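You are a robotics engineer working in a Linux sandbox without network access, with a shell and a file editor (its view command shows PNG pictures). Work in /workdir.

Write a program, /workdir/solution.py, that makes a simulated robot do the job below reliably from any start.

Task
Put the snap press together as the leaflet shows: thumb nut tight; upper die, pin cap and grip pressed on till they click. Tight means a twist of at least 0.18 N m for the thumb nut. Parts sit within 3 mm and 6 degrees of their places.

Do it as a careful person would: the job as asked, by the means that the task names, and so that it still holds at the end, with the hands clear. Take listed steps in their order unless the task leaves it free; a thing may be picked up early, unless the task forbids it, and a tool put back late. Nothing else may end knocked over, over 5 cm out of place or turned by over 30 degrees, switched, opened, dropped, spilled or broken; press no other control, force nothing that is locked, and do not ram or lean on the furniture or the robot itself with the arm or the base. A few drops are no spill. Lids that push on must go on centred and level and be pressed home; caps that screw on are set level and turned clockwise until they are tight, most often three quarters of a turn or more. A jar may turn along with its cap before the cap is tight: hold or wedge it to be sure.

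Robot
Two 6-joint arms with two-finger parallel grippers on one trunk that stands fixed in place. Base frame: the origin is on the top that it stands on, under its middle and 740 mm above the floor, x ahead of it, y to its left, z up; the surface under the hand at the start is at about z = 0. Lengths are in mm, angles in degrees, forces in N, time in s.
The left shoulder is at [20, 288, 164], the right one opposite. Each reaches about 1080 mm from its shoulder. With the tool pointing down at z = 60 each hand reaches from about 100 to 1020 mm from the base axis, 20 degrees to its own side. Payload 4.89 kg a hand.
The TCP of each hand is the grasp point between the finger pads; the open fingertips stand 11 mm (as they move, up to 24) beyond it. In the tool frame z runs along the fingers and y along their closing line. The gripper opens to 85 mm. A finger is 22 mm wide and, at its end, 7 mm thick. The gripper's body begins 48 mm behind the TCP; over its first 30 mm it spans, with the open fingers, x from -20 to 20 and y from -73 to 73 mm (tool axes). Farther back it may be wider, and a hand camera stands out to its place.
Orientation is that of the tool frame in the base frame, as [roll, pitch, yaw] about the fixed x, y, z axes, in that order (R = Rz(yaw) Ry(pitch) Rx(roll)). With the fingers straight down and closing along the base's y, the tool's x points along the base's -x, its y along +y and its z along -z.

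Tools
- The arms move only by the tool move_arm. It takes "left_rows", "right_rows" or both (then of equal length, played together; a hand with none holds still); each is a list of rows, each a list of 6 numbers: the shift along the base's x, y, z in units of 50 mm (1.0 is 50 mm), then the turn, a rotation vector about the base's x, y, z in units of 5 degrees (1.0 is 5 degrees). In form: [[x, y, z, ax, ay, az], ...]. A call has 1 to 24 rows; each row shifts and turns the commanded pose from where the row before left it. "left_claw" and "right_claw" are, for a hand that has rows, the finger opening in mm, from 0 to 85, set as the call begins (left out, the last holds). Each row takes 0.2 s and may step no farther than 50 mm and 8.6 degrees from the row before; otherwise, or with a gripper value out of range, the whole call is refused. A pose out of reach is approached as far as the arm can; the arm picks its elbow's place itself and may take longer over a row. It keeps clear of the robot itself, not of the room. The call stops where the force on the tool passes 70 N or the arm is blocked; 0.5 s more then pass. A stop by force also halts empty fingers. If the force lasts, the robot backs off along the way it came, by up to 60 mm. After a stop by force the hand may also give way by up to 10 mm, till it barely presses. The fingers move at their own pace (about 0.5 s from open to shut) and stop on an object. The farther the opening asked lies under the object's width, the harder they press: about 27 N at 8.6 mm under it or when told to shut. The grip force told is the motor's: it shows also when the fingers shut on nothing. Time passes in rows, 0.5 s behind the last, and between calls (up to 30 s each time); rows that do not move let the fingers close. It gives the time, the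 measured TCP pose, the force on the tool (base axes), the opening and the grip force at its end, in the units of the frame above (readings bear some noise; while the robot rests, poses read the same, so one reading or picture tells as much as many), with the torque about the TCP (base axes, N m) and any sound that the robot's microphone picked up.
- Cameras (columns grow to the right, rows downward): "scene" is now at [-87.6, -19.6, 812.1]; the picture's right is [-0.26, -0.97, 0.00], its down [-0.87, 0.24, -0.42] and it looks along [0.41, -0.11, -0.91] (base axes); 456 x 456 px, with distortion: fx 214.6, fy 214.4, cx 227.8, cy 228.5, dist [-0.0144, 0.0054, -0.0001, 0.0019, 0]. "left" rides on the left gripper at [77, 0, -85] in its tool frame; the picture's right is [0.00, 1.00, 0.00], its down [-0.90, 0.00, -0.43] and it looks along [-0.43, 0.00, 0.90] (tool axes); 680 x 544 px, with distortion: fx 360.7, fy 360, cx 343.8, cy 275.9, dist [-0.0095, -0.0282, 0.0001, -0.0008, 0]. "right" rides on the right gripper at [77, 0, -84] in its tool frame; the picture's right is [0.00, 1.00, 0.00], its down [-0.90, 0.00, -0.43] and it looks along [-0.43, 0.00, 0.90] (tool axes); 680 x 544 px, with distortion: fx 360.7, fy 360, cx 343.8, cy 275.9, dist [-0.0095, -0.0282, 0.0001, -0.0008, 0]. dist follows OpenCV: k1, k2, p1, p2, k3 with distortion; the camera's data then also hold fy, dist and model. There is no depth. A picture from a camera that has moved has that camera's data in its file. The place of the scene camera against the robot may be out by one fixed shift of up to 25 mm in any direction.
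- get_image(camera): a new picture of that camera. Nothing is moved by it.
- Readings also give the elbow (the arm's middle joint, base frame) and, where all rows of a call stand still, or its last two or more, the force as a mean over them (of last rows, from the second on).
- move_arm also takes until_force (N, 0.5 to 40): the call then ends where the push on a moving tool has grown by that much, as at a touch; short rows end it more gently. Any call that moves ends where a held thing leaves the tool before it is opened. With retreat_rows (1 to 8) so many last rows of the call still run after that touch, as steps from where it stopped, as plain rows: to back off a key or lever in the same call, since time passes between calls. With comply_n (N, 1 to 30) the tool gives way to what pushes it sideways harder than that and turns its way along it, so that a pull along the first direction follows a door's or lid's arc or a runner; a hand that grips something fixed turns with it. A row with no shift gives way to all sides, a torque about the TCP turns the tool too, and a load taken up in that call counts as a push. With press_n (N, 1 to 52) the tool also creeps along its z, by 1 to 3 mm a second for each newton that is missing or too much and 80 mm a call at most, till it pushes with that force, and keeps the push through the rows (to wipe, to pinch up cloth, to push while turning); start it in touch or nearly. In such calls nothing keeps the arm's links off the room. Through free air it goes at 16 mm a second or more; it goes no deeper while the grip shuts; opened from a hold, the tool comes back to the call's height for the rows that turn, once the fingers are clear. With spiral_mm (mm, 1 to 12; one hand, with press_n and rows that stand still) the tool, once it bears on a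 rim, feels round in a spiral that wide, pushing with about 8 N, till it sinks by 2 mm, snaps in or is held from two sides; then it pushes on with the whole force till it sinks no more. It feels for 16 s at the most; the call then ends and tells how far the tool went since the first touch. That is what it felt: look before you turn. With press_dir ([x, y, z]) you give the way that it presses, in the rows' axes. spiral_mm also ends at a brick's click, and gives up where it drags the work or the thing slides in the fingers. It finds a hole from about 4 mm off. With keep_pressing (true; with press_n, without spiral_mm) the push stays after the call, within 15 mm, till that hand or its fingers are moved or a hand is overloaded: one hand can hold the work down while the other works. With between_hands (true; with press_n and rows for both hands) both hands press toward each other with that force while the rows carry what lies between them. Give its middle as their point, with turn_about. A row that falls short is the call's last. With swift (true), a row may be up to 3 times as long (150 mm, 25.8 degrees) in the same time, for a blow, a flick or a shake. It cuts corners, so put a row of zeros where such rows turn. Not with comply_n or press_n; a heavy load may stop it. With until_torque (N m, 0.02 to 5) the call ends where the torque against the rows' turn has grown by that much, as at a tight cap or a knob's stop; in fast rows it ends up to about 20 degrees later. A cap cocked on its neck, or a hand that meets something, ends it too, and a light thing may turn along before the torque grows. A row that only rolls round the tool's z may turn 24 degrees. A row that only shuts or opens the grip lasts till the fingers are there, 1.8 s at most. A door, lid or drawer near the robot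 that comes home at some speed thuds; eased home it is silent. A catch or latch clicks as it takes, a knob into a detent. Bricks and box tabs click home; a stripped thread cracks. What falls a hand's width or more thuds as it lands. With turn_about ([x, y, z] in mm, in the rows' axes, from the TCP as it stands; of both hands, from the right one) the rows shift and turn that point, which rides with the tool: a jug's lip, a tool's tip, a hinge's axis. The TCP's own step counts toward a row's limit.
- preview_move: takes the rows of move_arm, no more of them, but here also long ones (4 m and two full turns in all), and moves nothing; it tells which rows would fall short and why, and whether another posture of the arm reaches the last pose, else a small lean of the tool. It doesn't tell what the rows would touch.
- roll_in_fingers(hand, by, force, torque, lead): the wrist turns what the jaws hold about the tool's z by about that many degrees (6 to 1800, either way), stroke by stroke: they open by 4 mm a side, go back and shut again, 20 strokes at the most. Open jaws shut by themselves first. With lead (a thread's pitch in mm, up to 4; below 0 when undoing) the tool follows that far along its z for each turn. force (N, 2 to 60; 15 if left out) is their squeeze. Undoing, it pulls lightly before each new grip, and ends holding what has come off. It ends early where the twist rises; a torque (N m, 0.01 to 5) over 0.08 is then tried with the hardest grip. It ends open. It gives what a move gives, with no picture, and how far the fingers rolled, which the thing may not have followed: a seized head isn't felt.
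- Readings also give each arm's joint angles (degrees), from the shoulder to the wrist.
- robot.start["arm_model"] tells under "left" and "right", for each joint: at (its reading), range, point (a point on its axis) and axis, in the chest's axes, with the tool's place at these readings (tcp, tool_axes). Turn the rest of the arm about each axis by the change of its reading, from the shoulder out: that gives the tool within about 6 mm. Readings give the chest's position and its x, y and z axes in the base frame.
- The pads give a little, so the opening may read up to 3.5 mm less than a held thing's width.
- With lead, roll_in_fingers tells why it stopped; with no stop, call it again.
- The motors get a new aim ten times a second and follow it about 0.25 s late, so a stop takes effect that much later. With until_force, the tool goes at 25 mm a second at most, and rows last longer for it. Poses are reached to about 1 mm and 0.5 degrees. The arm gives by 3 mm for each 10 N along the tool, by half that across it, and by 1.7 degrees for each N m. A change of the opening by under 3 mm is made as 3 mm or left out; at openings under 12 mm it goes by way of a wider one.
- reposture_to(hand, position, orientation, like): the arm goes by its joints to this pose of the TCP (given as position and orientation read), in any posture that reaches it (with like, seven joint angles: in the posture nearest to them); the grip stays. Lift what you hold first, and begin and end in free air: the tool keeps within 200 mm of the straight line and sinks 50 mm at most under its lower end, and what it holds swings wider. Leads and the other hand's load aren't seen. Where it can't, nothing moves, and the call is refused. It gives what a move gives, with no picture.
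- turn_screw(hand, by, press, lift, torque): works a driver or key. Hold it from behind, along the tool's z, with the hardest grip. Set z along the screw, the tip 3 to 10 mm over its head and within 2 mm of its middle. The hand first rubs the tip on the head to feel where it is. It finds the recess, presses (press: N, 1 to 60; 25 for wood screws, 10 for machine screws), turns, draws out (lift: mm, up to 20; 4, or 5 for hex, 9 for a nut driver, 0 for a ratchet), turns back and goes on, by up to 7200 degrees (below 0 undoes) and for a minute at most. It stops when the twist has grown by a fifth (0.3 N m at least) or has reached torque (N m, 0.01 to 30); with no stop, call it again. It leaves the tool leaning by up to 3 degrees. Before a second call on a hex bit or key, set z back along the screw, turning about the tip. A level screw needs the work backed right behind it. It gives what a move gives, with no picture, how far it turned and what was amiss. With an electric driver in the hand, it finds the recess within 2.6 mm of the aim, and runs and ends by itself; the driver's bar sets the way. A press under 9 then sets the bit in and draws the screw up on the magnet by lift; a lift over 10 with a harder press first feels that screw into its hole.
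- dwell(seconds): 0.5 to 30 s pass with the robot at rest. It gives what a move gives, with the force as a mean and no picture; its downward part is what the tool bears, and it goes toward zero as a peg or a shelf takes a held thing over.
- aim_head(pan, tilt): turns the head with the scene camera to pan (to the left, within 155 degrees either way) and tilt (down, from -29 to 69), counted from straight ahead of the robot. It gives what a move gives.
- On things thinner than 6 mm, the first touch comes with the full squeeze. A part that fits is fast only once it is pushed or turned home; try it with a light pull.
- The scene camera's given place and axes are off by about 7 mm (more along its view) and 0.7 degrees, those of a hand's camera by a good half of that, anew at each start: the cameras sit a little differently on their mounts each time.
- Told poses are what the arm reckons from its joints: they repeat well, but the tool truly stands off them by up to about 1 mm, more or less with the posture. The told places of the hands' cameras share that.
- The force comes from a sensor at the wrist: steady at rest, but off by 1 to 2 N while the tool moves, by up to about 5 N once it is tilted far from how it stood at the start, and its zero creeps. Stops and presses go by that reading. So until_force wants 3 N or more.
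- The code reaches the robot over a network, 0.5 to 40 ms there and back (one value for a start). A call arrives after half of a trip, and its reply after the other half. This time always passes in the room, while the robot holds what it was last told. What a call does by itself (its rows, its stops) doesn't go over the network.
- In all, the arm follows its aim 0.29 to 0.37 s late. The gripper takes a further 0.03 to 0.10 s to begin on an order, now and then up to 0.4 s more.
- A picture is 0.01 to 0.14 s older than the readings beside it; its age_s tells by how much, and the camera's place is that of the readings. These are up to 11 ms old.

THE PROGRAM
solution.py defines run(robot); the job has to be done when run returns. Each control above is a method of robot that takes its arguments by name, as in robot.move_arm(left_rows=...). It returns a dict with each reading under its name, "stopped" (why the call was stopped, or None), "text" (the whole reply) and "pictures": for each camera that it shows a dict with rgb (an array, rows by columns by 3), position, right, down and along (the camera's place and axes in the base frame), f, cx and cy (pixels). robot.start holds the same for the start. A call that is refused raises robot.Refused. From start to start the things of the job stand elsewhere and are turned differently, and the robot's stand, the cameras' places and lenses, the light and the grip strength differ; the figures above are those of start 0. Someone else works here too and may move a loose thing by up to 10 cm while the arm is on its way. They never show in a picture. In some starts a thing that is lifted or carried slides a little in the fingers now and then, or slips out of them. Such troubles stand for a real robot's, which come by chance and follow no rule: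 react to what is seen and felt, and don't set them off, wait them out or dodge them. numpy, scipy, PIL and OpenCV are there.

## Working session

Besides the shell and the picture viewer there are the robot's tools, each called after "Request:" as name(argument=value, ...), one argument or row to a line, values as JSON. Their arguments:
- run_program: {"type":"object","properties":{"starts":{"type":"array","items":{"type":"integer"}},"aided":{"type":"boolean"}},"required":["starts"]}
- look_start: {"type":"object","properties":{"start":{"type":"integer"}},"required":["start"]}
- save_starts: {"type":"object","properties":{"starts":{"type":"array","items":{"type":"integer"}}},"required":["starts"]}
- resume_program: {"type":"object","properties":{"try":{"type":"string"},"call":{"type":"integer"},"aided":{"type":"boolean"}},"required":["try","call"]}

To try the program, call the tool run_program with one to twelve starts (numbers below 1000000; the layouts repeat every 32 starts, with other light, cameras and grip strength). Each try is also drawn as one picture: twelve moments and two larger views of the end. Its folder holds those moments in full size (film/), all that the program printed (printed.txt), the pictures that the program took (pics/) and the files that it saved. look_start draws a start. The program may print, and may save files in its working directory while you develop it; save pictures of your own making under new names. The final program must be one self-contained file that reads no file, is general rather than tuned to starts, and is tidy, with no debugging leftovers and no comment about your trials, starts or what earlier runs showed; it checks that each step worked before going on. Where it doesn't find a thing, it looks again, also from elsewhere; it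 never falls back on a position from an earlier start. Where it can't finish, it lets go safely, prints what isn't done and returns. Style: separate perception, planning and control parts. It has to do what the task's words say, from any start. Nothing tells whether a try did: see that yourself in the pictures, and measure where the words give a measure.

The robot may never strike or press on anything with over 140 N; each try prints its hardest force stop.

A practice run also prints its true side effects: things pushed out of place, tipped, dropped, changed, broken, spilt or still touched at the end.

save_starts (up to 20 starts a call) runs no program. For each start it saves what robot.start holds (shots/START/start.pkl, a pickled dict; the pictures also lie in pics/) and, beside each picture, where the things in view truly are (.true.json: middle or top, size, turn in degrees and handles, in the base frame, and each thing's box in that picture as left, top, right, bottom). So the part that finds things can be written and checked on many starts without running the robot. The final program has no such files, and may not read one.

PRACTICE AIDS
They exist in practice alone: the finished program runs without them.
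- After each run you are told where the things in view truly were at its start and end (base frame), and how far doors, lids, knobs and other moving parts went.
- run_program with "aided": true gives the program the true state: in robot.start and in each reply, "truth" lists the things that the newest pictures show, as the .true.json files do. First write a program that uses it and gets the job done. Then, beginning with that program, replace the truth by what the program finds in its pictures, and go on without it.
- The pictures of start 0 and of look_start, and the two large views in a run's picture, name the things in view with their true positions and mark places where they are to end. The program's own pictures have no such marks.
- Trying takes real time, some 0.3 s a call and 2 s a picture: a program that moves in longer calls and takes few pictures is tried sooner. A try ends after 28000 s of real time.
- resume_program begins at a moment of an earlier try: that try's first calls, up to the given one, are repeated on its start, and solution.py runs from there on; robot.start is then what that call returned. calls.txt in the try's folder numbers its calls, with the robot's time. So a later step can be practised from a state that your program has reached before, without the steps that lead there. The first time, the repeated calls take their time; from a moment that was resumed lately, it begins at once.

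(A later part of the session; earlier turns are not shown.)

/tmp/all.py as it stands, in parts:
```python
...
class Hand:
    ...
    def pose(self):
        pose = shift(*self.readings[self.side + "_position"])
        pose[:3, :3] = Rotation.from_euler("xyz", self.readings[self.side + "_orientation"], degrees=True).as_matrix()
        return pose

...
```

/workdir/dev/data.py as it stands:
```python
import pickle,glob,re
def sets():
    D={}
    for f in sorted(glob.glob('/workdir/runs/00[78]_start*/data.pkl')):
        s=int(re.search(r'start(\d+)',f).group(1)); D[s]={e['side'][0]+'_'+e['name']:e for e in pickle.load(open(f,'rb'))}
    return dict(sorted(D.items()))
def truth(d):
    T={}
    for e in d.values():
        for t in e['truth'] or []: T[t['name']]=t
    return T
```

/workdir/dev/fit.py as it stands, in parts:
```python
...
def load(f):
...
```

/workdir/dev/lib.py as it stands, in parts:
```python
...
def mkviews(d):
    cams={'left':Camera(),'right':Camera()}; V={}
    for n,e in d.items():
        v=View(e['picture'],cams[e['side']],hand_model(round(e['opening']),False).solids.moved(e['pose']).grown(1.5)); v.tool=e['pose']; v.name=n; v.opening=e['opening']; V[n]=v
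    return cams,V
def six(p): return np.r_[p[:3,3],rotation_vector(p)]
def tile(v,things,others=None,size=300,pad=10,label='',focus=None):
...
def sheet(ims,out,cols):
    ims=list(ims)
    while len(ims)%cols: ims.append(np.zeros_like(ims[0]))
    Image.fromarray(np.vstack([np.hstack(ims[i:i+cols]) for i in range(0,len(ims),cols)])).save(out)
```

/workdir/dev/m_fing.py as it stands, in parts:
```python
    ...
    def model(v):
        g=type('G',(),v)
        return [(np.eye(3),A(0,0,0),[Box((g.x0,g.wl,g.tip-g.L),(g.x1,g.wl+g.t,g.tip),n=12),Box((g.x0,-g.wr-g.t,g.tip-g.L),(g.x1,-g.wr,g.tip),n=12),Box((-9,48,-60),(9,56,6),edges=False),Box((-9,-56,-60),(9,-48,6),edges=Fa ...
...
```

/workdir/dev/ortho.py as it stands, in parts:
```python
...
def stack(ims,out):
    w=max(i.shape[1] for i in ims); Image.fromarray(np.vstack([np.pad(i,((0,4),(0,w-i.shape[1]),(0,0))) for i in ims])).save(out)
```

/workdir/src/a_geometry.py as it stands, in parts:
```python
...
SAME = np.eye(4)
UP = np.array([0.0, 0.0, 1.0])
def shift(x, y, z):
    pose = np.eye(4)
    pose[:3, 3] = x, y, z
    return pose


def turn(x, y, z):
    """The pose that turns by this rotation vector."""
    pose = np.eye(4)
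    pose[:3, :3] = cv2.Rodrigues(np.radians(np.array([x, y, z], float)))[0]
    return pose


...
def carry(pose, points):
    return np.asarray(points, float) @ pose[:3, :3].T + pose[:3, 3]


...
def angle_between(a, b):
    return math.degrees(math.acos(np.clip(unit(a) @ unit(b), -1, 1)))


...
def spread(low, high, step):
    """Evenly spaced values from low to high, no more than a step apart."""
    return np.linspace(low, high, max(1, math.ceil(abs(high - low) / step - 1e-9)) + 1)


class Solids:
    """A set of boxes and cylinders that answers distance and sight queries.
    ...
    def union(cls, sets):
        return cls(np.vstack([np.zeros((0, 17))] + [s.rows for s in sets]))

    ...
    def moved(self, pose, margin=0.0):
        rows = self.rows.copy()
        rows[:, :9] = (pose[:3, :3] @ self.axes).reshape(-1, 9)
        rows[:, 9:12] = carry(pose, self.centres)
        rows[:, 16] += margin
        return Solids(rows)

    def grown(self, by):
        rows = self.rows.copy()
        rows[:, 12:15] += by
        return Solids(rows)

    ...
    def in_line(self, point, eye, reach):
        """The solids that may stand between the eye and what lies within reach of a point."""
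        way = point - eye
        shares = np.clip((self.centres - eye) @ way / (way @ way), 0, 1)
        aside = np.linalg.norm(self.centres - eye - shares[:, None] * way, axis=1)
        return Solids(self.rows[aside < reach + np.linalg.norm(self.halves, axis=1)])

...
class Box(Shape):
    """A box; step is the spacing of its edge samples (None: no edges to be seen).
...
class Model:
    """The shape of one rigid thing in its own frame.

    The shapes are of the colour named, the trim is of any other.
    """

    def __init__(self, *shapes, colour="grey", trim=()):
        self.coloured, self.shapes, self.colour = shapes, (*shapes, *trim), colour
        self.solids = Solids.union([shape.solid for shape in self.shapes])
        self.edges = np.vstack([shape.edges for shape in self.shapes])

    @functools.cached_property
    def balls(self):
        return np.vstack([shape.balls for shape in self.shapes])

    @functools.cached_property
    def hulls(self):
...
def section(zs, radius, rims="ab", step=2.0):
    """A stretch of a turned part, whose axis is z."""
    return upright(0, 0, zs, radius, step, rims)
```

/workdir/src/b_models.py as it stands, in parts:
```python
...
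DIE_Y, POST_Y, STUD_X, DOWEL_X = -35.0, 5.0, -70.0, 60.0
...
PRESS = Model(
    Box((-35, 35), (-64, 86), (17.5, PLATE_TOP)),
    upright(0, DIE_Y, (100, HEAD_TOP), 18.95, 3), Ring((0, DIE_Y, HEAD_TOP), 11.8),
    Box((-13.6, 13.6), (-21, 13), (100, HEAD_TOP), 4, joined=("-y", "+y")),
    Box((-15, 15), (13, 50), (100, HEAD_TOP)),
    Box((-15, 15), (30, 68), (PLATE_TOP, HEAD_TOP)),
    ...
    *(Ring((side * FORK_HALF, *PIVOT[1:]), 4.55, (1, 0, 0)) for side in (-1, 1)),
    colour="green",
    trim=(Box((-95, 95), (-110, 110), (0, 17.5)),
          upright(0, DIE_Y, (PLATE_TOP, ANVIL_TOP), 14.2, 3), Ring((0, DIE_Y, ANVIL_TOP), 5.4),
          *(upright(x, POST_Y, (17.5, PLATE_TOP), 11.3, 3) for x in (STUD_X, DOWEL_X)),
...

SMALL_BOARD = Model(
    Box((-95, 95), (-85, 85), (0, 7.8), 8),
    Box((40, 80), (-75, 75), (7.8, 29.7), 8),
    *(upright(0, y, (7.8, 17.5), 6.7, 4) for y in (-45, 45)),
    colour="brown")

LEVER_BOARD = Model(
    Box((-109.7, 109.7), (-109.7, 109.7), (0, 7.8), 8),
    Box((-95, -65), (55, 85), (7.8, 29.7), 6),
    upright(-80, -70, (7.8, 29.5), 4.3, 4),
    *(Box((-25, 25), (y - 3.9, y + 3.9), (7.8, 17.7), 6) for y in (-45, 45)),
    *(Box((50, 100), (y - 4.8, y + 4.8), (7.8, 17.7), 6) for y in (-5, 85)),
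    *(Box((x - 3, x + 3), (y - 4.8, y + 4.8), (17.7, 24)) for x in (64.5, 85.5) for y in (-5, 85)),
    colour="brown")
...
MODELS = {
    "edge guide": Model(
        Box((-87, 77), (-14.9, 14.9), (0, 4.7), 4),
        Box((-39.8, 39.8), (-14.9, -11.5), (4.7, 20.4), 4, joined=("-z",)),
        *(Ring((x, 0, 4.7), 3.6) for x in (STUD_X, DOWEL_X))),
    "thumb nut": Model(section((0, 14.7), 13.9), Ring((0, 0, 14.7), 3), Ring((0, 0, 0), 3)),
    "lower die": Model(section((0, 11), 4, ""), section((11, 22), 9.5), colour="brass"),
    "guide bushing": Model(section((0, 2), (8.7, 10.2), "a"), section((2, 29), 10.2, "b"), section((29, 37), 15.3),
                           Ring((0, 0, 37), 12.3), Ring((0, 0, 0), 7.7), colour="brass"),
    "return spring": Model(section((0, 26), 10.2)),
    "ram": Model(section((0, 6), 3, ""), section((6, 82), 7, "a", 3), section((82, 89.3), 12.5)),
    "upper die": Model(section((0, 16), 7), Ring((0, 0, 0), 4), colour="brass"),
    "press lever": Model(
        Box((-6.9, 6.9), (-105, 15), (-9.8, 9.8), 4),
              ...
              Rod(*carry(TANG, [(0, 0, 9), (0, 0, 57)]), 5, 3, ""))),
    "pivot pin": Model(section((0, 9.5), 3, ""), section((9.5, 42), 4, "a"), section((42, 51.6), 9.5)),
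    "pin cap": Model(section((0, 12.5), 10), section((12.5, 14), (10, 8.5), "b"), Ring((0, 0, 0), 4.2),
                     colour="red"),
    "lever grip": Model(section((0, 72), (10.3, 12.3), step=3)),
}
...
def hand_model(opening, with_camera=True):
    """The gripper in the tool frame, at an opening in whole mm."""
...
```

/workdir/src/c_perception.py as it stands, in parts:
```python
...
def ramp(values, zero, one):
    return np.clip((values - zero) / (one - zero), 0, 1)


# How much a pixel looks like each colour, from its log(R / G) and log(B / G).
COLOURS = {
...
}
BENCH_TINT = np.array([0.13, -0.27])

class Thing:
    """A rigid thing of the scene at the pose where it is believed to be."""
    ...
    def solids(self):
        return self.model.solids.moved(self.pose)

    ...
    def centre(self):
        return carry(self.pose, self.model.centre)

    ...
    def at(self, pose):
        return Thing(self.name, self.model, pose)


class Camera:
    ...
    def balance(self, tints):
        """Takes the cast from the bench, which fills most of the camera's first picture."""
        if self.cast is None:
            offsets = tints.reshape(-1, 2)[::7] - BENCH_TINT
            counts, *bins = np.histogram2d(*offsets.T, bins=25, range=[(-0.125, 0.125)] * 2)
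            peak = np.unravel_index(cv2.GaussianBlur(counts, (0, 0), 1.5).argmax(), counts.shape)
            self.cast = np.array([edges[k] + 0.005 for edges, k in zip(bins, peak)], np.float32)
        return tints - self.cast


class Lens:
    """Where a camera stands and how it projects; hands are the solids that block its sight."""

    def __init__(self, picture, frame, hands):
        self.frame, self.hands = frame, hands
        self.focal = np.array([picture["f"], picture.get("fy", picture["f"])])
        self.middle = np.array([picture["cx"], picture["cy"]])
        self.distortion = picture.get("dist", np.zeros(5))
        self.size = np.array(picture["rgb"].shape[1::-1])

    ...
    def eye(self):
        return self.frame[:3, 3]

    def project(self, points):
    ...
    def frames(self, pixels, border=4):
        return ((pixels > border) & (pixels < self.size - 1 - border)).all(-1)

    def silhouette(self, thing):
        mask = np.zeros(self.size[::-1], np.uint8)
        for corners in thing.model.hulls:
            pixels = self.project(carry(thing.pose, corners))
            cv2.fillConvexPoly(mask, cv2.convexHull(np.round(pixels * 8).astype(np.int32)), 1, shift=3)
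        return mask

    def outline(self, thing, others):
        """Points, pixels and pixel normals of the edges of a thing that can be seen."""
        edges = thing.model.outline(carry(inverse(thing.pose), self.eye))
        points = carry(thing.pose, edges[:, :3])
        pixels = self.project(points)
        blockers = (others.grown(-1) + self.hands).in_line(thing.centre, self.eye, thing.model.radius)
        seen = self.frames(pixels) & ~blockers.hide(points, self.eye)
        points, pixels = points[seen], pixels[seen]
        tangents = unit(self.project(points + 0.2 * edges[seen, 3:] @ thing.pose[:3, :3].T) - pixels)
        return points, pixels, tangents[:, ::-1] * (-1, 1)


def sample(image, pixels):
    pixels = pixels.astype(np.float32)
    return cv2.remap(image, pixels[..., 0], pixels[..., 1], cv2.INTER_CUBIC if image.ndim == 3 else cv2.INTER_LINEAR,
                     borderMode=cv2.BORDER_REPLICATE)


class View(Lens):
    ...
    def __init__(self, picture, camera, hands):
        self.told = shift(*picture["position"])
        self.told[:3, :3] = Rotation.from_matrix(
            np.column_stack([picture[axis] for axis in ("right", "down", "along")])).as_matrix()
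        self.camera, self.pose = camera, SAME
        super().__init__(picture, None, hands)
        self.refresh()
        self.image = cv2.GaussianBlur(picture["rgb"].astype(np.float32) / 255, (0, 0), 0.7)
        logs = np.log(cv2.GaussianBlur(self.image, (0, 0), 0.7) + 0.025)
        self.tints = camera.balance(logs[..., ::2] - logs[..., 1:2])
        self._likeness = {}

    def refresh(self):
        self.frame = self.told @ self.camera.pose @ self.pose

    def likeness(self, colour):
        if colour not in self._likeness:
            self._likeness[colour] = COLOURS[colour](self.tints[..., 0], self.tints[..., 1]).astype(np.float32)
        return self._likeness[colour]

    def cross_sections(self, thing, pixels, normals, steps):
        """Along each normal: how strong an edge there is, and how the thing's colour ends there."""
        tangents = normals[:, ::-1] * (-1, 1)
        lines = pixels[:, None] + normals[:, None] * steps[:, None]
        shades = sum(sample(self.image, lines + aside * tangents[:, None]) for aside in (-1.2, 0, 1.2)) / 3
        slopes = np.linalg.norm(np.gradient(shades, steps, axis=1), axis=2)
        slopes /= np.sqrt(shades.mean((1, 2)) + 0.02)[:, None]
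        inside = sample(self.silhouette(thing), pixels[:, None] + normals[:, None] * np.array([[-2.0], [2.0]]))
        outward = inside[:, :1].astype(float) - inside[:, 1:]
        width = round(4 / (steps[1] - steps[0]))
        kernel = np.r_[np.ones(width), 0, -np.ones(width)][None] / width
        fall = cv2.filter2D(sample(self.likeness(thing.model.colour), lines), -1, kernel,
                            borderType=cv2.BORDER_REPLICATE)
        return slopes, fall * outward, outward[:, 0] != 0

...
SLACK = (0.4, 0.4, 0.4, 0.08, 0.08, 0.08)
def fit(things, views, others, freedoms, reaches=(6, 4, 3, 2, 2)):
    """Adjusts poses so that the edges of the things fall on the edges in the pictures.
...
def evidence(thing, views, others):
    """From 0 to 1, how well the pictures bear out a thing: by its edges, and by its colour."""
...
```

View /tmp/a.png

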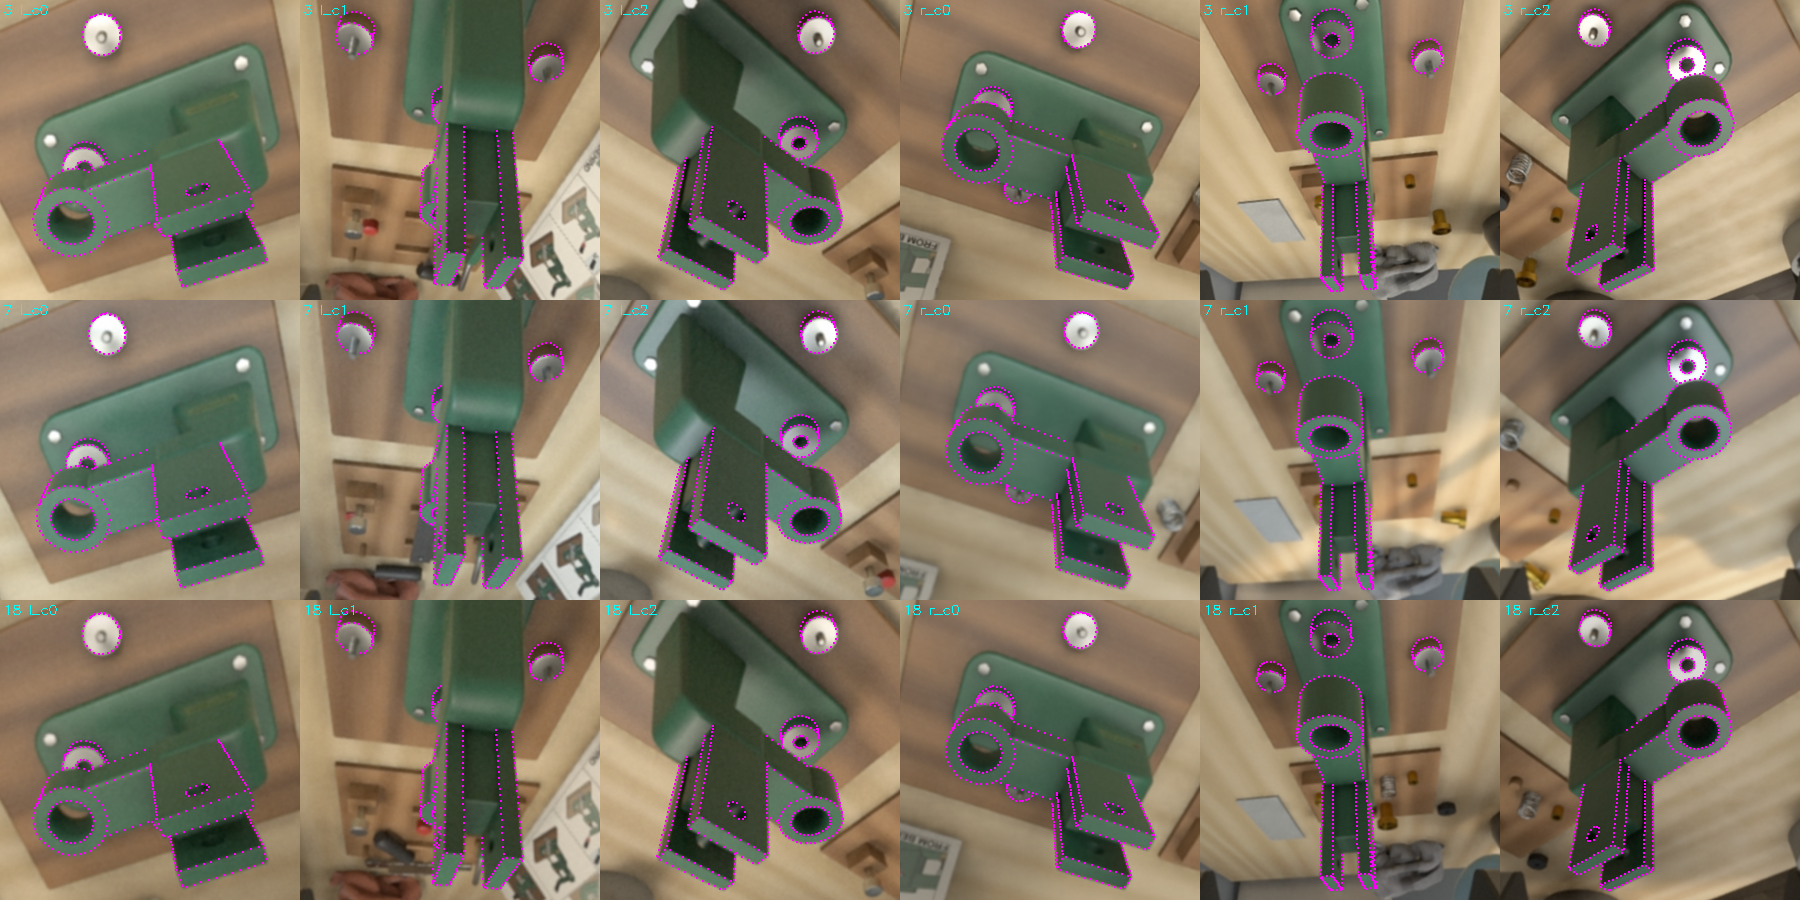

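```bash
cd /workdir && python3 - <<'E'
p='src/c_perception.py'; s=open(p).read()
s=s.replace('''    def silhouette(self, thing):
        mask = np.zeros(self.size[::-1], np.uint8)
        for corners in thing.model.hulls:
            pixels = self.project(carry(thing.pose, corners))
            cv2.fillConvexPoly(mask, cv2.convexHull(np.round(pixels * 8).astype(np.int32)), 1, shift=3)
        return mask
''','''    def hulls(self, thing):
        return [self.project(carry(thing.pose, corners)) for corners in thing.model.hulls]

    def silhouette(self, things):
        return paint([hull for thing in things for hull in self.hulls(thing)], (0, 0), self.size)
''')
s=s.replace('''        blockers = (others.grown(-1) + self.hands).in_line(thing.centre, self.eye, thing.model.radius)
''','''        blockers = (others.grown(-1) + self.hand_solids).in_line(thing.centre, self.eye, thing.model.radius)
''')
s=s.replace('''hands are the solids that block its sight."""''','''hands are the grippers as they stood."""''')
s=s.replace('''        self.frame, self.hands = frame, hands
''','''        self.frame, self.hands = frame, hands
        self.hand_solids = Solids.union([hand.solids for hand in hands]).grown(1.5)
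''')
s=s.replace('self.silhouette(thing)','self.silhouette([thing])')
s=s.replace('''class Lens:''','''def paint(hulls, corner, size):
    """The mask of these convex patches in a window of a picture."""
    mask = np.zeros(size[::-1], np.uint8)
    for pixels in hulls:
        cv2.fillConvexPoly(mask, cv2.convexHull(np.round((pixels - corner) * 8).astype(np.int32)), 1, shift=3)
    return mask


class Lens:''')
s+='''

class Patches:
    """The patches of one colour in some views that no known thing accounts for."""

    def __init__(self, colour, views, known):
        self.views, self.open, self.maps = views, [], []
        for view in views:
            taken = view.silhouette([thing for thing in known if thing.model.colour == colour])
            taken |= view.covered
            self.open.append(1 - cv2.dilate(taken, np.ones((5, 5), np.uint8)).astype(np.float32))
            self.maps.append(cv2.morphologyEx(view.likeness(colour), cv2.MORPH_CLOSE, np.ones((3, 3))) * self.open[-1])

    def spots(self, girth, heights, count):
        """Places above the bench where the views agree on a patch about so thick."""
        step = max(3.0, girth / 8)
        grid = np.stack(np.meshgrid(spread(*BENCH[0], step), spread(*BENCH[1], step), heights), -1)
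        grid = grid.reshape(len(grid), -1, 3)
        total, seen = 0, 0
        for view, patches in zip(self.views, self.maps):
            width = girth * view.focal[0] / view.eye[2]
            inner, outer = (cv2.blur(patches, (round(width * times) | 1,) * 2) for times in (0.8, 2.2))
            pixels = view.project(grid)
            shown = view.frames(pixels) & (sample(view.covered, pixels) == 0)
            total, seen = total + shown * sample(inner - outer, pixels), seen + shown
        scores, grid, spots = (total / (seen + 1.0)).ravel(), grid.reshape(-1, 3), []
        scores, grid = scores[scores > 0.04], grid[scores > 0.04]
        while len(spots) < count and len(scores):
            spots.append(grid[scores.argmax()])
            apart = np.linalg.norm((grid - spots[-1])[:, :2], axis=1) > girth * 0.45
            scores, grid = scores[apart], grid[apart]
        return spots

    def overlap(self, thing):
        """From 0 to 1, how well the thing's silhouettes coincide with patches."""
        common, either = 0.0, 1.0
        for view, patches, unknown in zip(self.views, self.maps, self.open):
            hulls = view.hulls(thing)
            pixels = np.vstack(hulls)
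            low = np.clip(pixels.min(0) - 8, 0, view.size).astype(int)
            high = np.clip(pixels.max(0) + 8, 0, view.size).astype(int)
            if (high > low).all():
                window = np.s_[low[1]:high[1], low[0]:high[0]]
                mask = paint(hulls, low, high - low)
                rim = cv2.dilate(mask, np.ones((13, 13), np.uint8)) - mask
                common += (patches[window] * mask).sum()
                either += (unknown[window] * 0.8 * mask).sum() + 0.2 * mask.sum() + (patches[window] * rim).sum()
        return common / either


def search(thing, views, known, turns, heights, girth, spreads):
    """The best pose for a thing among these turns of it, and its merit."""
    patches = Patches(thing.model.colour, views, known)
    others = Solids.union([other.solids for other in known])
    to_centre = shift(*-thing.model.centre)
    tried = []
    for spot in patches.spots(girth, heights, 10):
        guesses = [thing.at(shift(*spot) @ turned @ to_centre) for turned in turns]
        tried += sorted(((patches.overlap(guess), guess) for guess in guesses), key=lambda pair: -pair[0])[:6]
    best, best_merit = thing, 0.0
    for _, guess in sorted(tried, key=lambda pair: -pair[0])[:16]:
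        fit([guess], views, others, [(guess, spreads)], (12, 8, 6, 4, 3, 2))
        merit = (patches.overlap(guess) + evidence(guess, views, others)[0]) / 2
        if merit > best_merit:
            best, best_merit = guess, merit
    return best, best_merit
'''
s=s.replace('''        self._likeness = {}

    def refresh''','''        self._likeness = {}

    @functools.cached_property
    def covered(self):
        """The pixels that the robot's hands take up."""
        return self.silhouette(self.hands)

    def refresh''')
s=s.replace('''BENCH_TINT = ''','''BENCH = (120, 620), (-680, 680)
BENCH_TINT = ''')
s=s.replace('''        return [self.project(carry(thing.pose, corners)) for corners in thing.model.hulls]
''','''        """The thing's pieces that lie ahead of the camera, as pixels."""
        pieces = (carry(thing.pose, corners) for corners in thing.model.hulls)
        return [self.project(piece) for piece in pieces if ((piece - self.eye) @ self.frame[:3, 2]).min() > 3]
''')
s=s.replace('''            pixels = np.vstack(hulls)
''','''            pixels = np.vstack(hulls or [np.full((1, 2), -99)])
''')
open(p,'w').write(s)
p='dev/lib.py'; s=open(p).read()
s=s.replace("hand_model(round(e['opening']),False).solids.moved(e['pose']).grown(1.5))","[Thing('hand',hand_model(round(e['opening']),False),e['pose'])])")
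open(p,'w').write(s)
E
cat > /tmp/t2.py <<'E'
exec(open('/workdir/dev/lib.py').read())
D=sets(); out={}
Y=lambda st:[turn(0,0,a) for a in range(0,360,st)]
for s,d in D.items():
    t0=time.time(); T=truth(d); cams,V=mkviews(d)
    flat=(10,10,.01,.01,.01,10)
    press,m=search(Thing('press',PRESS,SAME),[V['l_over'],V['r_over']],[],Y(15),[PRESS.centre[2]],60,flat); p0=six(press.pose)[[0,1,5]]
    vs=[v for n,v in V.items() if n[2]=='c']
    fr=[(press,(5,5,.01,.01,.01,3))]+[(c,(3,3,7,.4,.4,.4)) for c in cams.values()]
    fit([press],vs,Solids(),fr,(16,12,8,6,4,3))
    fit([press],vs,Solids(),fr+[(v,SLACK) for v in vs],(3,2,2,2))
    for v in V.values(): v.refresh()
    t1=time.time()
    known=[press,Thing('pb',Model(Box((-95,95),(-110,110),(0,17.5)),colour='brown'),press.pose)]
    res=[]
    for name,mod,h in (('lever board',LEVER_BOARD,'r'),('small parts board',SMALL_BOARD,'l')):
        b,mb=search(Thing(name,mod,SAME),[V[h+'_over'],V[h+'_b0']],known,Y(10),[mod.centre[2]],160,flat); known.append(b)
        res.append((six(b.pose)[[0,1,5]]-[*T[name]['centre'][:2],T[name]['yaw']+90],round(mb,2)))
    print(s,p0,round(m,2),six(press.pose)[[0,1,5]],res,round(t1-t0,1),round(time.time()-t1,1))
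    out[s]=dict(cams={k:c.pose for k,c in cams.items()},poses={t.name:t.pose for t in known})
pickle.dump(out,open('dev/calib.pkl','wb'))
E
python3 /tmp/t2.py | sed 's/np.float64//g; s/array//g; s/np.float32//g'
```

```text
0 [ 330.94 -118.34   -0.64] 0.74 [ 330.54 -120.4    -0.25] [(([101.07,  -2.69, -91.11]), (0.3)), (([ 11.7 ,  11.43, -10.35]), (0.38))] 2.2 2.8
1 [330.94 -35.99   1.14] 0.58 [331.09 -32.05  -0.66] [(([  7.44, -38.54, 173.28]), (0.28)), (([-34.19,   7.21, -89.91]), (0.28))] 2.2 2.8
3 [ 326.45  102.72 -179.61] 0.5 [ 331.42   91.11 -179.7 ] [(([ 27.91, -41.31, -26.78]), (0.28)), (([0.56, 2.82, 4.79]), (0.42))] 2.1 3.5
4 [328.96  38.29  -0.13] 0.56 [330.93  30.08   0.15] [(([  2.18, -32.56,  90.11]), (0.34)), (([49.62,  0.28, -0.06]), (0.41))] 2.2 3.1
6 [327.62 -19.26   3.66] 0.63 [328.98 -19.06   0.19] [(([ 21.93, -44.07, -28.1 ]), (0.25)), (([ -28.36,    0.2 , -179.9 ]), (0.37))] 2.2 3.0
7 [328.7  56.1  -0.4] 0.5 [328.64  58.17  -0.99] [(([-1.69,  6.76,  0.24]), (0.42)), (([ 24.95, -13.12, 137.31]), (0.39))] 2.3 3.6
11 [332.37 -51.99  -0.29] 0.6 [330.15 -55.03  -0.37] [(([-89.61,  11.44,  -1.96]), (0.3)), (([ 25.61, -15.23, -29.01]), (0.35))] 3.2 4.7
12 [331.94  27.02   0.15] 0.72 [329.59  30.52   0.08] [(([  -0.68,  -27.49, -179.93]), (0.37)), (([-0.39,  0.38,  0.05]), (0.68))] 3.7 4.0
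13 [ 327.01 -120.38    0.61] 0.74 [ 330.09 -120.47   -0.16] [(([-39.47, 528.28, 111.93]), (0.31)), (([-78.01, 477.66,  89.41]), (0.18))] 2.3 2.6
18 [326.47  32.77  -0.07] 0.61 [329.77  31.18   0.01] [(([ -0.28, -29.4 , -89.91]), (0.36)), (([ 27.99, -11.2 , 140.63]), (0.35))] 2.2 2.9
21 [ 324.27 -124.53    0.86] 0.51 [ 329.28 -119.66    0.05] [(([-0.61,  0.48,  0.18]), (0.49)), (([-10.78,   9.18,  90.46]), (0.44))] 2.2 2.6
23 [334.51  34.15  -0.14] 0.57 [330.12  31.47  -0.02] [(([  22.37,   45.24, -114.27]), (0.23)), (([-23.28,  10.06,  90.33]), (0.27))] 2.1 2.8
28 [328.15 -17.43   1.65] 0.68 [329.65 -19.12   0.03] [(([-0.66,  1.28,  0.06]), (0.52)), (([ -26.49,   -1.02, -179.93]), (0.4))] 2.2 3.2
30 [ 333.98   81.57 -177.89] 0.52 [ 330.59   90.81 -179.74] [(([ 2.81, 29.55,  0.05]), (0.35)), (([  4.11, -46.34,  -0.03]), (0.46))] 2.1 2.9
```

```bash
cd /workdir && cat > /tmp/t3.py <<'E'
exec(open('/workdir/dev/lib.py').read())
D=sets(); ims=[]
for s in (1,7,13,18):
    cams,V=mkviews(D[s])
    for n in ('r_over','l_over','l_b1'):
        v=V[n]; im=np.zeros(v.image.shape)
        for c,col in dict(green=(0,1,0),brass=(1,1,0),red=(1,0,0),grey=(1,1,1),brown=(.5,.25,.1)).items(): im+=v.likeness(c)[...,None]*col
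        im[v.covered>0]=im[v.covered>0]*.5+(0,0,.5)
        ims.append((np.clip(im,0,1)*255).astype(np.uint8)[:420,40:640])
sheet(ims,'/tmp/a.png',3)
E
python3 /tmp/t3.py
```

```text
(no output)
```

View /tmp/a.png

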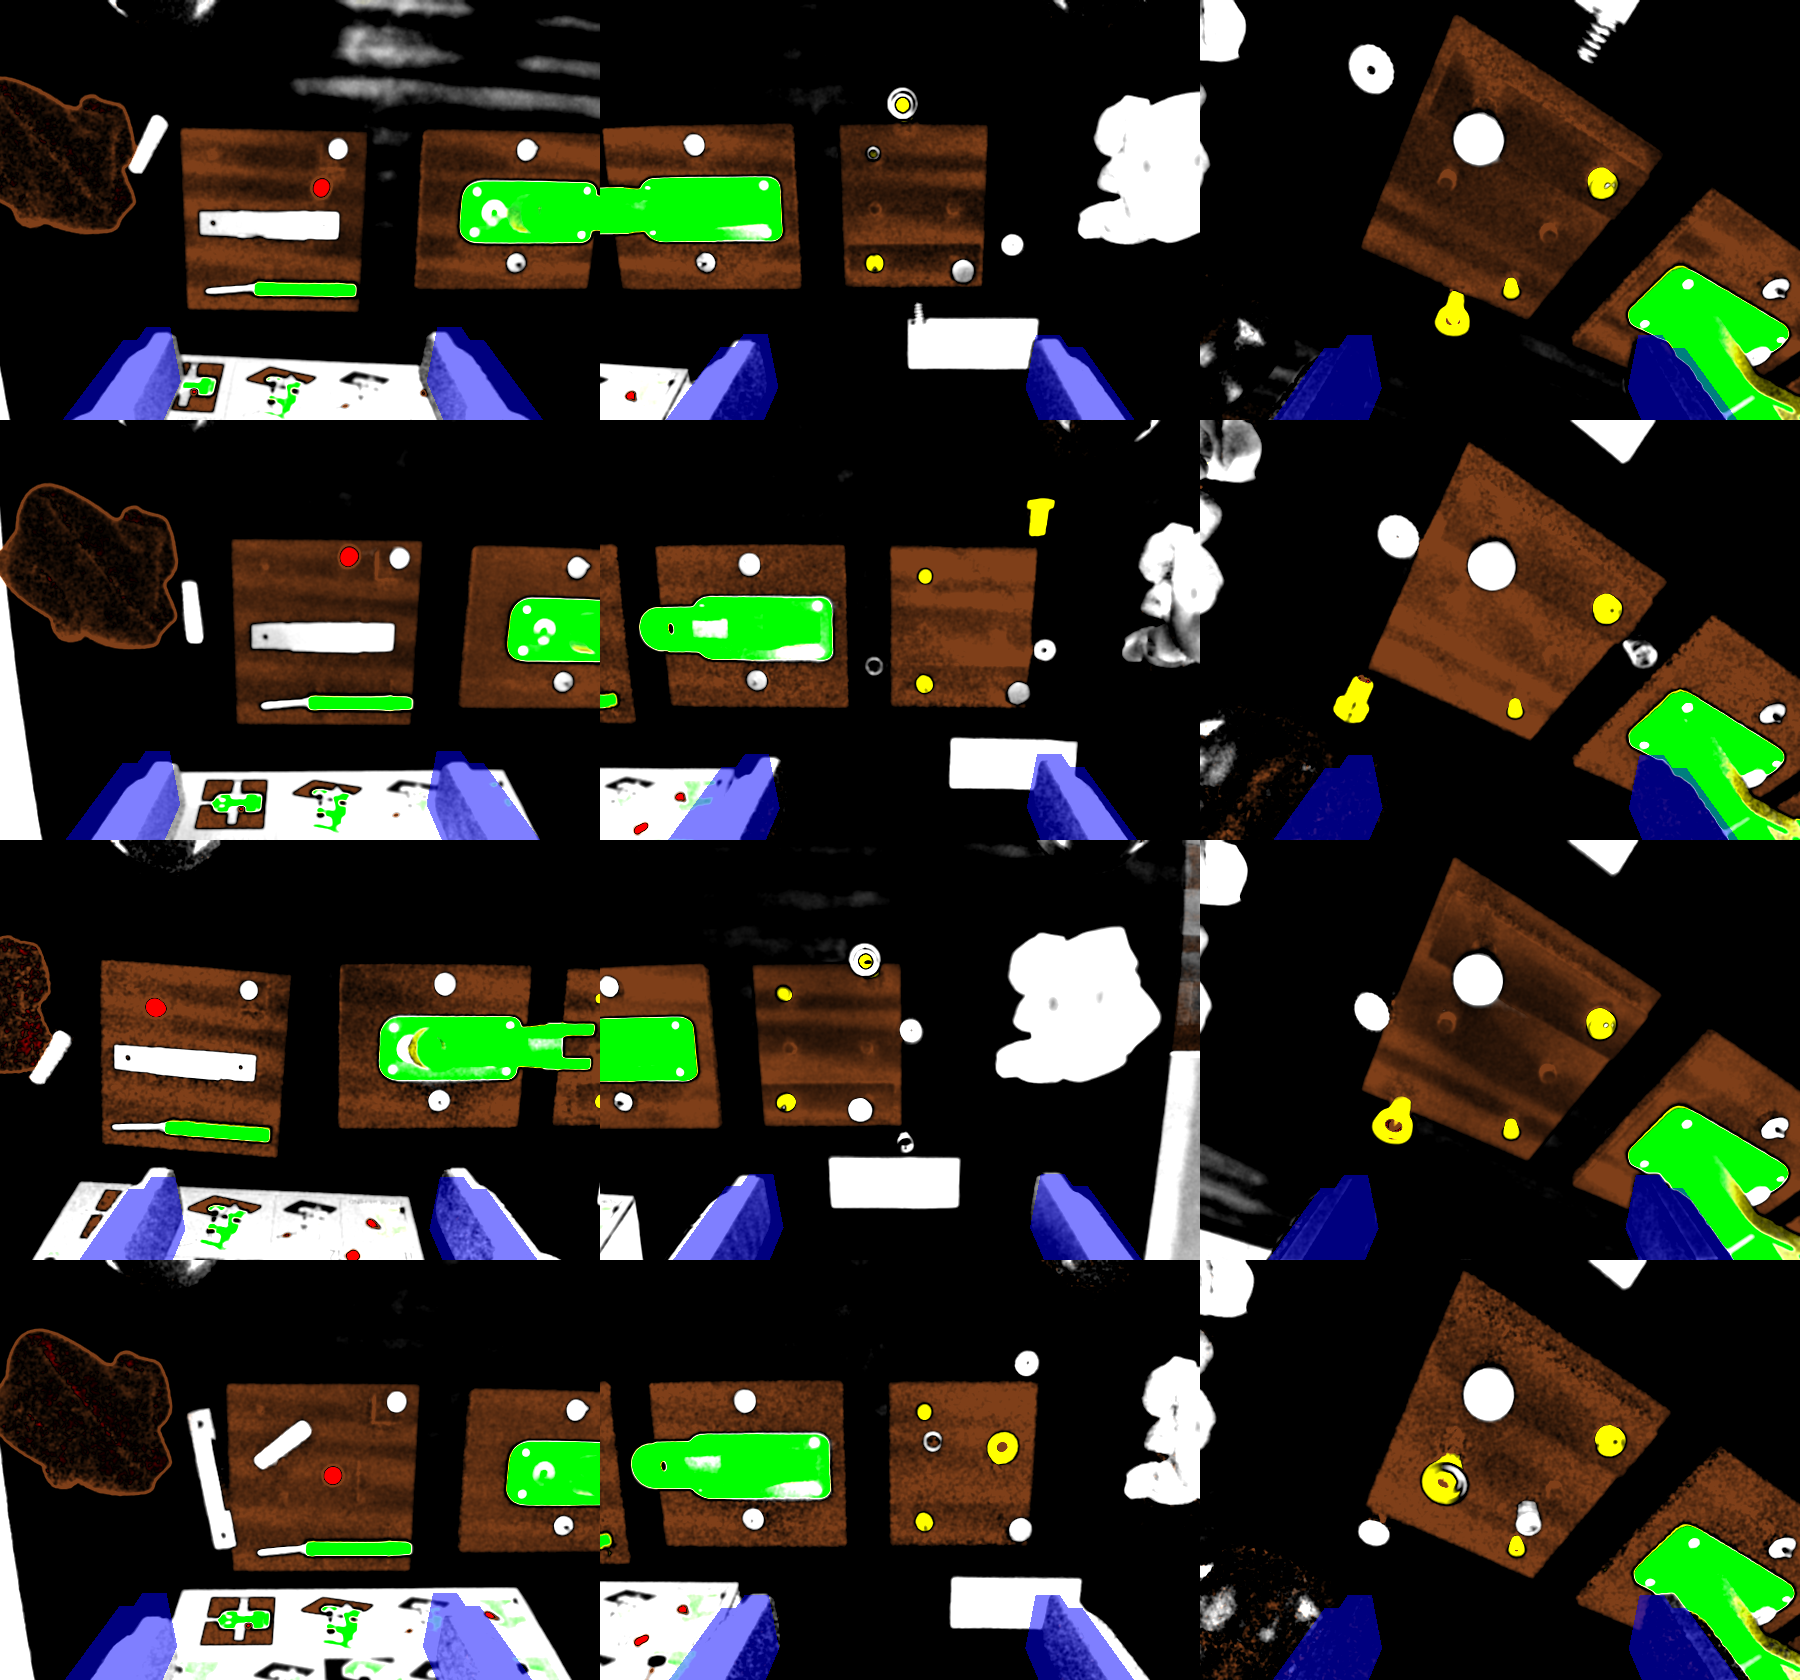

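```bash
cd /workdir && python3 - <<'E'
p='src/c_perception.py'; s=open(p).read()
a=s.index('# How much a pixel looks'); b=s.index('BENCH = ')
s=s[:a]+'''def disc(width):
    return cv2.getStructuringElement(cv2.MORPH_ELLIPSE, (width, width))


def likeness_of(colour, red, blue, image):
    """How much each pixel looks like a colour, from its log(R / G) and log(B / G)."""
    if colour == "green":
        return ramp(red, -0.05, -0.2) * ramp(blue, 0.0, -0.1)
    if colour == "red":
        return ramp(red + blue, 0.3, 0.42)
    if colour == "brown":
        return ramp(red + blue / 2, 0.03, 0.08) * ramp(red + blue, 0.26, 0.18)
    if colour == "bench":
        return ramp(red + blue / 2, 0.08, 0.04) * ramp(red - blue, 0.14, 0.26) * ramp(red + blue, -0.4, -0.28)
    if colour == "brass":
        brass = ramp(red + blue, -0.25, -0.45) * ramp(red, -0.1, 0.0)
        glare = ramp(image[..., 1], 0.8, 0.92) * cv2.dilate(brass, disc(17))
        return np.maximum(brass, glare)
    grey = ramp(red - blue, 0.32, 0.14) * ramp(red, -0.2, -0.1)
    if colour == "wire":
        shade = np.log(image[..., 1] + 0.05)
        streaks = cv2.blur(np.abs(shade - cv2.medianBlur(shade, 5)), (5, 5))
        streaks = ramp(cv2.morphologyEx(streaks, cv2.MORPH_CLOSE, disc(5)), 0.012, 0.03)
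        return np.maximum(streaks, grey * 0.5) * cv2.dilate(ramp(red - blue, 0.4, 0.25), disc(5))
    return grey


'''+s[b:]
s=s.replace('''COLOURS[colour](self.tints[..., 0], self.tints[..., 1]).astype(np.float32)''','''likeness_of(colour, self.tints[..., 0], self.tints[..., 1], self.image)''')
s=s.replace('''            taken = view.silhouette([thing for thing in known if thing.model.colour == colour])
''','''            taken = view.silhouette([thing for thing in known if colour in LOOKS_LIKE[thing.model.colour]])
''')
s=s.replace('''BENCH = ''','''LOOKS_LIKE = {"green": ("green", "grey", "wire"), "red": ("red", "wire"), "brown": ("brown",),
              "brass": ("brass", "grey", "wire"), "grey": ("grey", "wire"), "wire": ("grey", "wire")}
BENCH = ''',1)
a=s.index('def search(')
s=s[:a].rstrip()+'''

    def climb(self, thing, spreads):
        """Shifts and turns a thing, as far as its spreads let it, to where it overlaps best."""
        best = self.overlap(thing)
        moves = [move for move, free in zip(np.diag([thing.model.radius / 12 + 1.5] * 3 + [9] * 3), spreads) if free]
        for scale in (1, 0.4):
            for move in moves * 2:
                for sign in (scale, -scale):
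                    for _ in range(8):
                        step = shift(*sign * move[:3]) @ turn(*sign * move[3:])
                        moved = thing.at(thing.middle @ step @ shift(*-thing.model.centre))
                        overlap = self.overlap(moved)
                        if overlap <= best:
                            break
                        thing, best = moved, overlap
        return best, thing


def best_few(pairs, count):
    return [thing for _, thing in sorted(pairs, key=lambda pair: -pair[0])[:count]]


def search(thing, views, known, turns, heights, girth, spreads):
    """The best pose for a thing among these turns of it, and its merit."""
    patches = Patches(thing.model.colour, views, known)
    others = Solids.union([other.solids for other in known])
    rough = []
    for spot in patches.spots(girth, heights, 8):
        guesses = (thing.at(shift(*spot) @ turned @ shift(*-thing.model.centre)) for turned in turns)
        rough += sorted(((patches.overlap(guess), guess) for guess in guesses), key=lambda pair: -pair[0])[:5]
    best, best_merit = thing, 0.0
    for guess in best_few([patches.climb(guess, spreads) for guess in best_few(rough, 12)], 6):
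        for twin in thing.model.twins:
            twin = thing.at(guess.middle @ twin @ shift(*-thing.model.centre))
            fit([twin], views, others, [(twin, spreads)], (8, 5, 4, 3, 2))
            merit = (patches.overlap(twin) + evidence(twin, views, others)[0]) / 2
            if merit > best_merit:
                best, best_merit = twin, merit
    return best, best_merit
'''
open(p,'w').write(s)
p='src/a_geometry.py'; s=open(p).read()
s=s.replace('''    The shapes are of the colour named, the trim is of any other.
    """

    def __init__(self, *shapes, colour="grey", trim=()):
        self.coloured, self.shapes, self.colour = shapes, (*shapes, *trim), colour
''','''    The shapes are of the colour named, the trim is of any other.  twins are
    the turns about its centre after which its silhouette is much the same.
    """

    def __init__(self, *shapes, colour="grey", trim=(), twins=()):
        self.coloured, self.shapes, self.colour = shapes, (*shapes, *trim), colour
        self.twins = [SAME] + [turn(*vector) for vector in twins]
''')
open(p,'w').write(s)
p='src/b_models.py'; s=open(p).read()
s=s.replace('''for y in (-45, 45)),
    colour="brown")''','''for y in (-45, 45)),
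    colour="brown", twins=[(0, 0, 90), (0, 0, 180), (0, 0, 270)])''')
s=s.replace('''for y in (-5, 85)),
    colour="brown")''','''for y in (-5, 85)),
    colour="brown", twins=[(0, 0, 90), (0, 0, 180), (0, 0, 270)])''')
s=s.replace('''    colour="green",
    trim=(Box((-95, 95), (-110, 110), (0, 17.5)),
          upright''','''    colour="green", twins=[(0, 0, 180)],
    trim=(upright''')
s=s.replace('''SMALL_BOARD = Model(''','''PRESS_BOARD = Model(Box((-95, 95), (-110, 110), (0, 17.5)), colour="brown")

SMALL_BOARD = Model(''')
s=s.replace('''for x in (STUD_X, DOWEL_X))),
    "thumb nut"''','''for x in (STUD_X, DOWEL_X)), twins=[(0, 0, 180)]),
    "thumb nut"''')
s=s.replace('Model(section((0, 26), 10.2))','Model(section((0, 26), 10.2), colour="wire")')
s=s.replace('Model(section((0, 72), (10.3, 12.3), step=3))','Model(section((0, 72), (10.3, 12.3), step=3), twins=[(180, 0, 0)])')
open(p,'w').write(s)
E
sed -i 's/10,10,.01,.01,.01,10/10,10,0,0,0,10/' /tmp/t2.py; python3 /tmp/t2.py | sed 's/np.float64//g; s/array//g; s/np.float32//g'
```

```text
0 [ 330.94 -118.34   -0.64] 0.74 [ 330.54 -120.4    -0.24] [(([ 0.62, -1.35, -0.12]), (0.69)), (([ 0.99,  0.18, -0.31]), (0.75))] 3.7 4.8
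1 [330.62 -26.31   1.  ] 0.67 [331.17 -19.88   0.29] [(([ 1.67, -0.08,  0.1 ]), (0.6)), (([0.5 , 0.01, 0.17]), (0.76))] 3.5 7.8
3 [326.92  37.96   0.14] 0.71 [330.97  30.63  -0.08] [(([ 1.2 , -0.06, -0.19]), (0.7)), (([ 0.18,  1.54, -0.24]), (0.76))] 2.6 5.1
4 [336.79  36.78   0.84] 0.61 [330.93  30.08   0.15] [(([ 2.1 , -0.22,  0.08]), (0.7)), (([0.85, 0.33, 0.07]), (0.78))] 2.2 4.7
6 [327.61 -19.27   3.65] 0.63 [328.99 -19.06   0.19] [(([-1.56,  2.56,  0.2 ]), (0.68)), (([-0.91,  0.24,  0.08]), (0.78))] 2.5 5.5
7 [328.62  37.25  -0.72] 0.63 [330.12  30.46  -0.08] [(([0.47, 0.49, 0.07]), (0.6)), (([-0.11,  0.98, -0.25]), (0.77))] 3.8 8.4
11 [331.77 -61.22  -0.23] 0.73 [329.71 -68.74  -0.01] [(([-1.18,  2.2 ,  0.15]), (0.65)), (([-0.79,  0.57, -0.05]), (0.77))] 3.7 8.6
12 [331.94  27.02   0.16] 0.72 [329.59  30.52   0.08] [(([-0.74,  0.87,  0.07]), (0.71)), (([-0.38,  0.38,  0.05]), (0.78))] 3.9 7.7
13 [ 327.01 -120.38    0.62] 0.74 [ 330.09 -120.47   -0.16] [(([ 0.25, -2.12, -0.26]), (0.67)), (([ 0.35, -0.93, -0.21]), (0.76))] 3.6 8.3
18 [326.47  32.77  -0.08] 0.61 [329.77  31.18   0.01] [(([-0.3 ,  1.74,  0.03]), (0.69)), (([ 0.21,  1.31, -0.09]), (0.7))] 4.0 5.6
21 [ 331.1  -119.42    0.01] 0.69 [ 329.27 -119.66    0.04] [(([-0.63,  0.49,  0.17]), (0.6)), (([-0.71, -0.71,  0.43]), (0.74))] 2.4 7.7
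23 [334.7   28.04   0.17] 0.62 [330.13  31.47  -0.02] [(([ 0.86,  2.05, -0.37]), (0.65)), (([-0.61,  1.42,  0.3 ]), (0.71))] 3.9 8.8
28 [328.14 -17.44   1.65] 0.68 [329.64 -19.12   0.03] [(([-0.67,  1.26,  0.06]), (0.64)), (([-0.91,  1.25,  0.05]), (0.76))] 4.0 7.2
30 [334.94  35.49   0.04] 0.68 [331.    30.84   0.07] [(([ 2.16,  2.24, -0.3 ]), (0.67)), (([ 0.82,  1.64, -0.11]), (0.76))] 2.7 5.4
```

```bash
cd /workdir && cat > /tmp/t4.py <<'E'
exec(open('/workdir/dev/lib.py').read())
D=sets(); C=pickle.load(open('dev/calib.pkl','rb')); ims={}; out={}
def sphere(step):
    return [turn(0,0,az)@turn(0,t,0) for t in spread(0,180,step) for az in np.linspace(0,360,max(1,round(360*math.sin(math.radians(t))/step)),endpoint=False)]
SP=sphere(22.5); GT=[turn(0,0,a)@turn(r,0,0) for a in range(0,180,10) for r in (-30,0,30)]
sel=[int(a) for a in sys.argv[1:]] or list(D)
for s in sel:
    d=D[s]; t0=time.time(); T=truth(d); cams,V=mkviews(d)
    for k in cams: cams[k].pose=C[s]['cams'][k]
    for v in V.values(): v.refresh()
    P=C[s]['poses']; sb=P['small parts board']; lb=P['lever board']
    known=[Thing('press',PRESS,P['press']),Thing('pb',PRESS_BOARD,P['press']),Thing('sb',SMALL_BOARD,sb),Thing('lb',LEVER_BOARD,lb)]
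    VS={h:[v for n,v in V.items() if n[0]==h and n[2:] in('over','b0','b1','c0')] for h in 'lr'}
    line=f'{s:2d}'
    def rep(t,m,h):
        global line
        tt=T[t.name]; e=t.centre-tt['centre']; tilt=angle_between(t.pose[:3,2],UP)
        line+=f' | {t.name.split()[-1][:4]} {m:.2f} {np.linalg.norm(e):.0f} {tilt:.0f}/{tt["tilt"]}'
        oth=Solids.union([k.solids for k in known]); known.append(t)
        ims.setdefault(t.name,[]).extend([tile(v,[t],oth,130,8,f'{s} {m:.2f}',t) for v in (VS[h][1],VS[h][-1])])
    for n,h,p in (('lower die','l',sb@shift(60,-45,19)),('ram','l',sb@shift(60,45,8)),('upper die','l',sb@shift(-60,-45,24)@turn(180,0,0)),('pivot pin','r',lb@shift(-80,70,8.5)),('press lever','r',lb@shift(75,85,28))):
        t=Thing(n,MODELS[n],p); oth=Solids.union([k.solids for k in known]); fit([t],VS[h],oth,[(t,(1.5,1.5,1,2,2,2))],(4,3,2,2))
        rep(t,evidence(t,VS[h],oth)[0],h)
    line=f'{s:2d}' if len(sys.argv)<2 or True else line
    for n,h,tu,g in (('edge guide','r',GT,30),('lever grip','r',SP,25),('pin cap','r',SP,20),('guide bushing','l',SP,30),('thumb nut','l',SP,26),('return spring','l',SP,22)):
        t,m=search(Thing(n,MODELS[n],SAME),VS[h],known,tu,spread(8,40,8),g,(10,10,10,20,20,20*(n=='edge guide')))
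        rep(t,m,h)
    print(line,round(time.time()-t0),flush=True); out[s]={k.name:k.pose for k in known}
pickle.dump((ims,out),open(f'/tmp/ims{sel[0]}.pkl','wb'))
E
export OMP_NUM_THREADS=1 OPENBLAS_NUM_THREADS=1; (python3 /tmp/t4.py 0 1 3 4 6 7 11 > /tmp/o1 2>&1 & python3 /tmp/t4.py 12 13 18 21 23 28 30 > /tmp/o2 2>&1; wait); cat /tmp/o1 /tmp/o2
cat > /tmp/sh.py <<'E'
exec(open('/workdir/dev/lib.py').read())
A=[pickle.load(open(f'/tmp/ims{k}.pkl','rb'))[0] for k in (0,12)]
sheet([im for n in A[0] if n.split()[-1] in sys.argv[1:] for a in A for im in a[n]],'/tmp/a.png',14)
E
python3 /tmp/sh.py guide grip cap bushing nut spring
```

```text
 0 | guid 0.71 2 40/38 | grip 0.79 15 103/87 | cap 0.72 2 15/0 | bush 0.66 3 3/0 | nut 0.65 7 136/0 | spri 0.60 5 66/90 8
 1 | guid 0.75 3 0/0 | grip 0.59 5 115/89 | cap 0.59 2 86/0 | bush 0.69 3 2/0 | nut 0.67 1 40/0 | spri 0.58 2 95/82 10
 3 | guid 0.55 10 11/25 | grip 0.71 2 99/87 | cap 0.75 2 13/0 | bush 0.64 3 1/0 | nut 0.58 7 142/0 | spri 0.69 1 176/0 9
 4 | guid 0.75 2 9/9 | grip 0.70 4 100/96 | cap 0.76 3 13/0 | bush 0.70 3 0/0 | nut 0.65 6 45/0 | spri 0.69 1 1/0 9
 6 | guid 0.74 4 2/0 | grip 0.70 4 102/98 | cap 0.71 3 1/0 | bush 0.69 4 7/0 | nut 0.53 247 83/45 | spri 0.59 1 89/90 9
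 7 | guid 0.75 0 1/0 | grip 0.71 4 99/89 | cap 0.63 1 152/0 | bush 0.69 1 72/79 | nut 0.62 5 45/0 | spri 0.65 1 178/0 9
11 | guid 0.67 3 38/31 | grip 0.67 2 92/89 | cap 0.67 2 20/0 | bush 0.70 2 3/0 | nut 0.66 5 44/0 | spri 0.69 1 1/0 9
12 | guid 0.75 2 39/37 | grip 0.70 3 85/89 | cap 0.68 2 17/0 | bush 0.66 2 8/0 | nut 0.65 6 45/0 | spri 0.73 1 2/0 10
13 | guid 0.85 4 3/0 | grip 0.67 8 77/89 | cap 0.66 5 170/0 | bush 0.62 9 37/0 | nut 0.62 6 125/14 | spri 0.54 4 83/0 8
18 | guid 0.61 4 4/10 | grip 0.66 3 91/89 | cap 0.68 2 1/0 | bush 0.60 2 1/0 | nut 0.61 5 43/0 | spri 0.65 2 178/0 9
21 | guid 0.81 1 2/0 | grip 0.70 6 69/80 | cap 0.67 1 2/0 | bush 0.66 3 7/0 | nut 0.58 1 57/46 | spri 0.61 4 99/90 8
23 | guid 0.78 2 1/0 | grip 0.63 722 31/0 | cap 0.76 4 5/0 | bush 0.68 2 77/79 | nut 0.60 6 44/0 | spri 0.53 3 87/90 9
28 | guid 0.80 2 1/0 | grip 0.63 1 107/89 | cap 0.61 2 178/0 | bush 0.65 2 2/0 | nut 0.61 3 77/33 | spri 0.62 1 90/90 9
30 | guid 0.74 3 9/9 | grip 0.67 3 101/90 | cap 0.73 2 6/0 | bush 0.71 1 2/0 | nut 0.65 6 137/0 | spri 0.67 2 1/0 9
```

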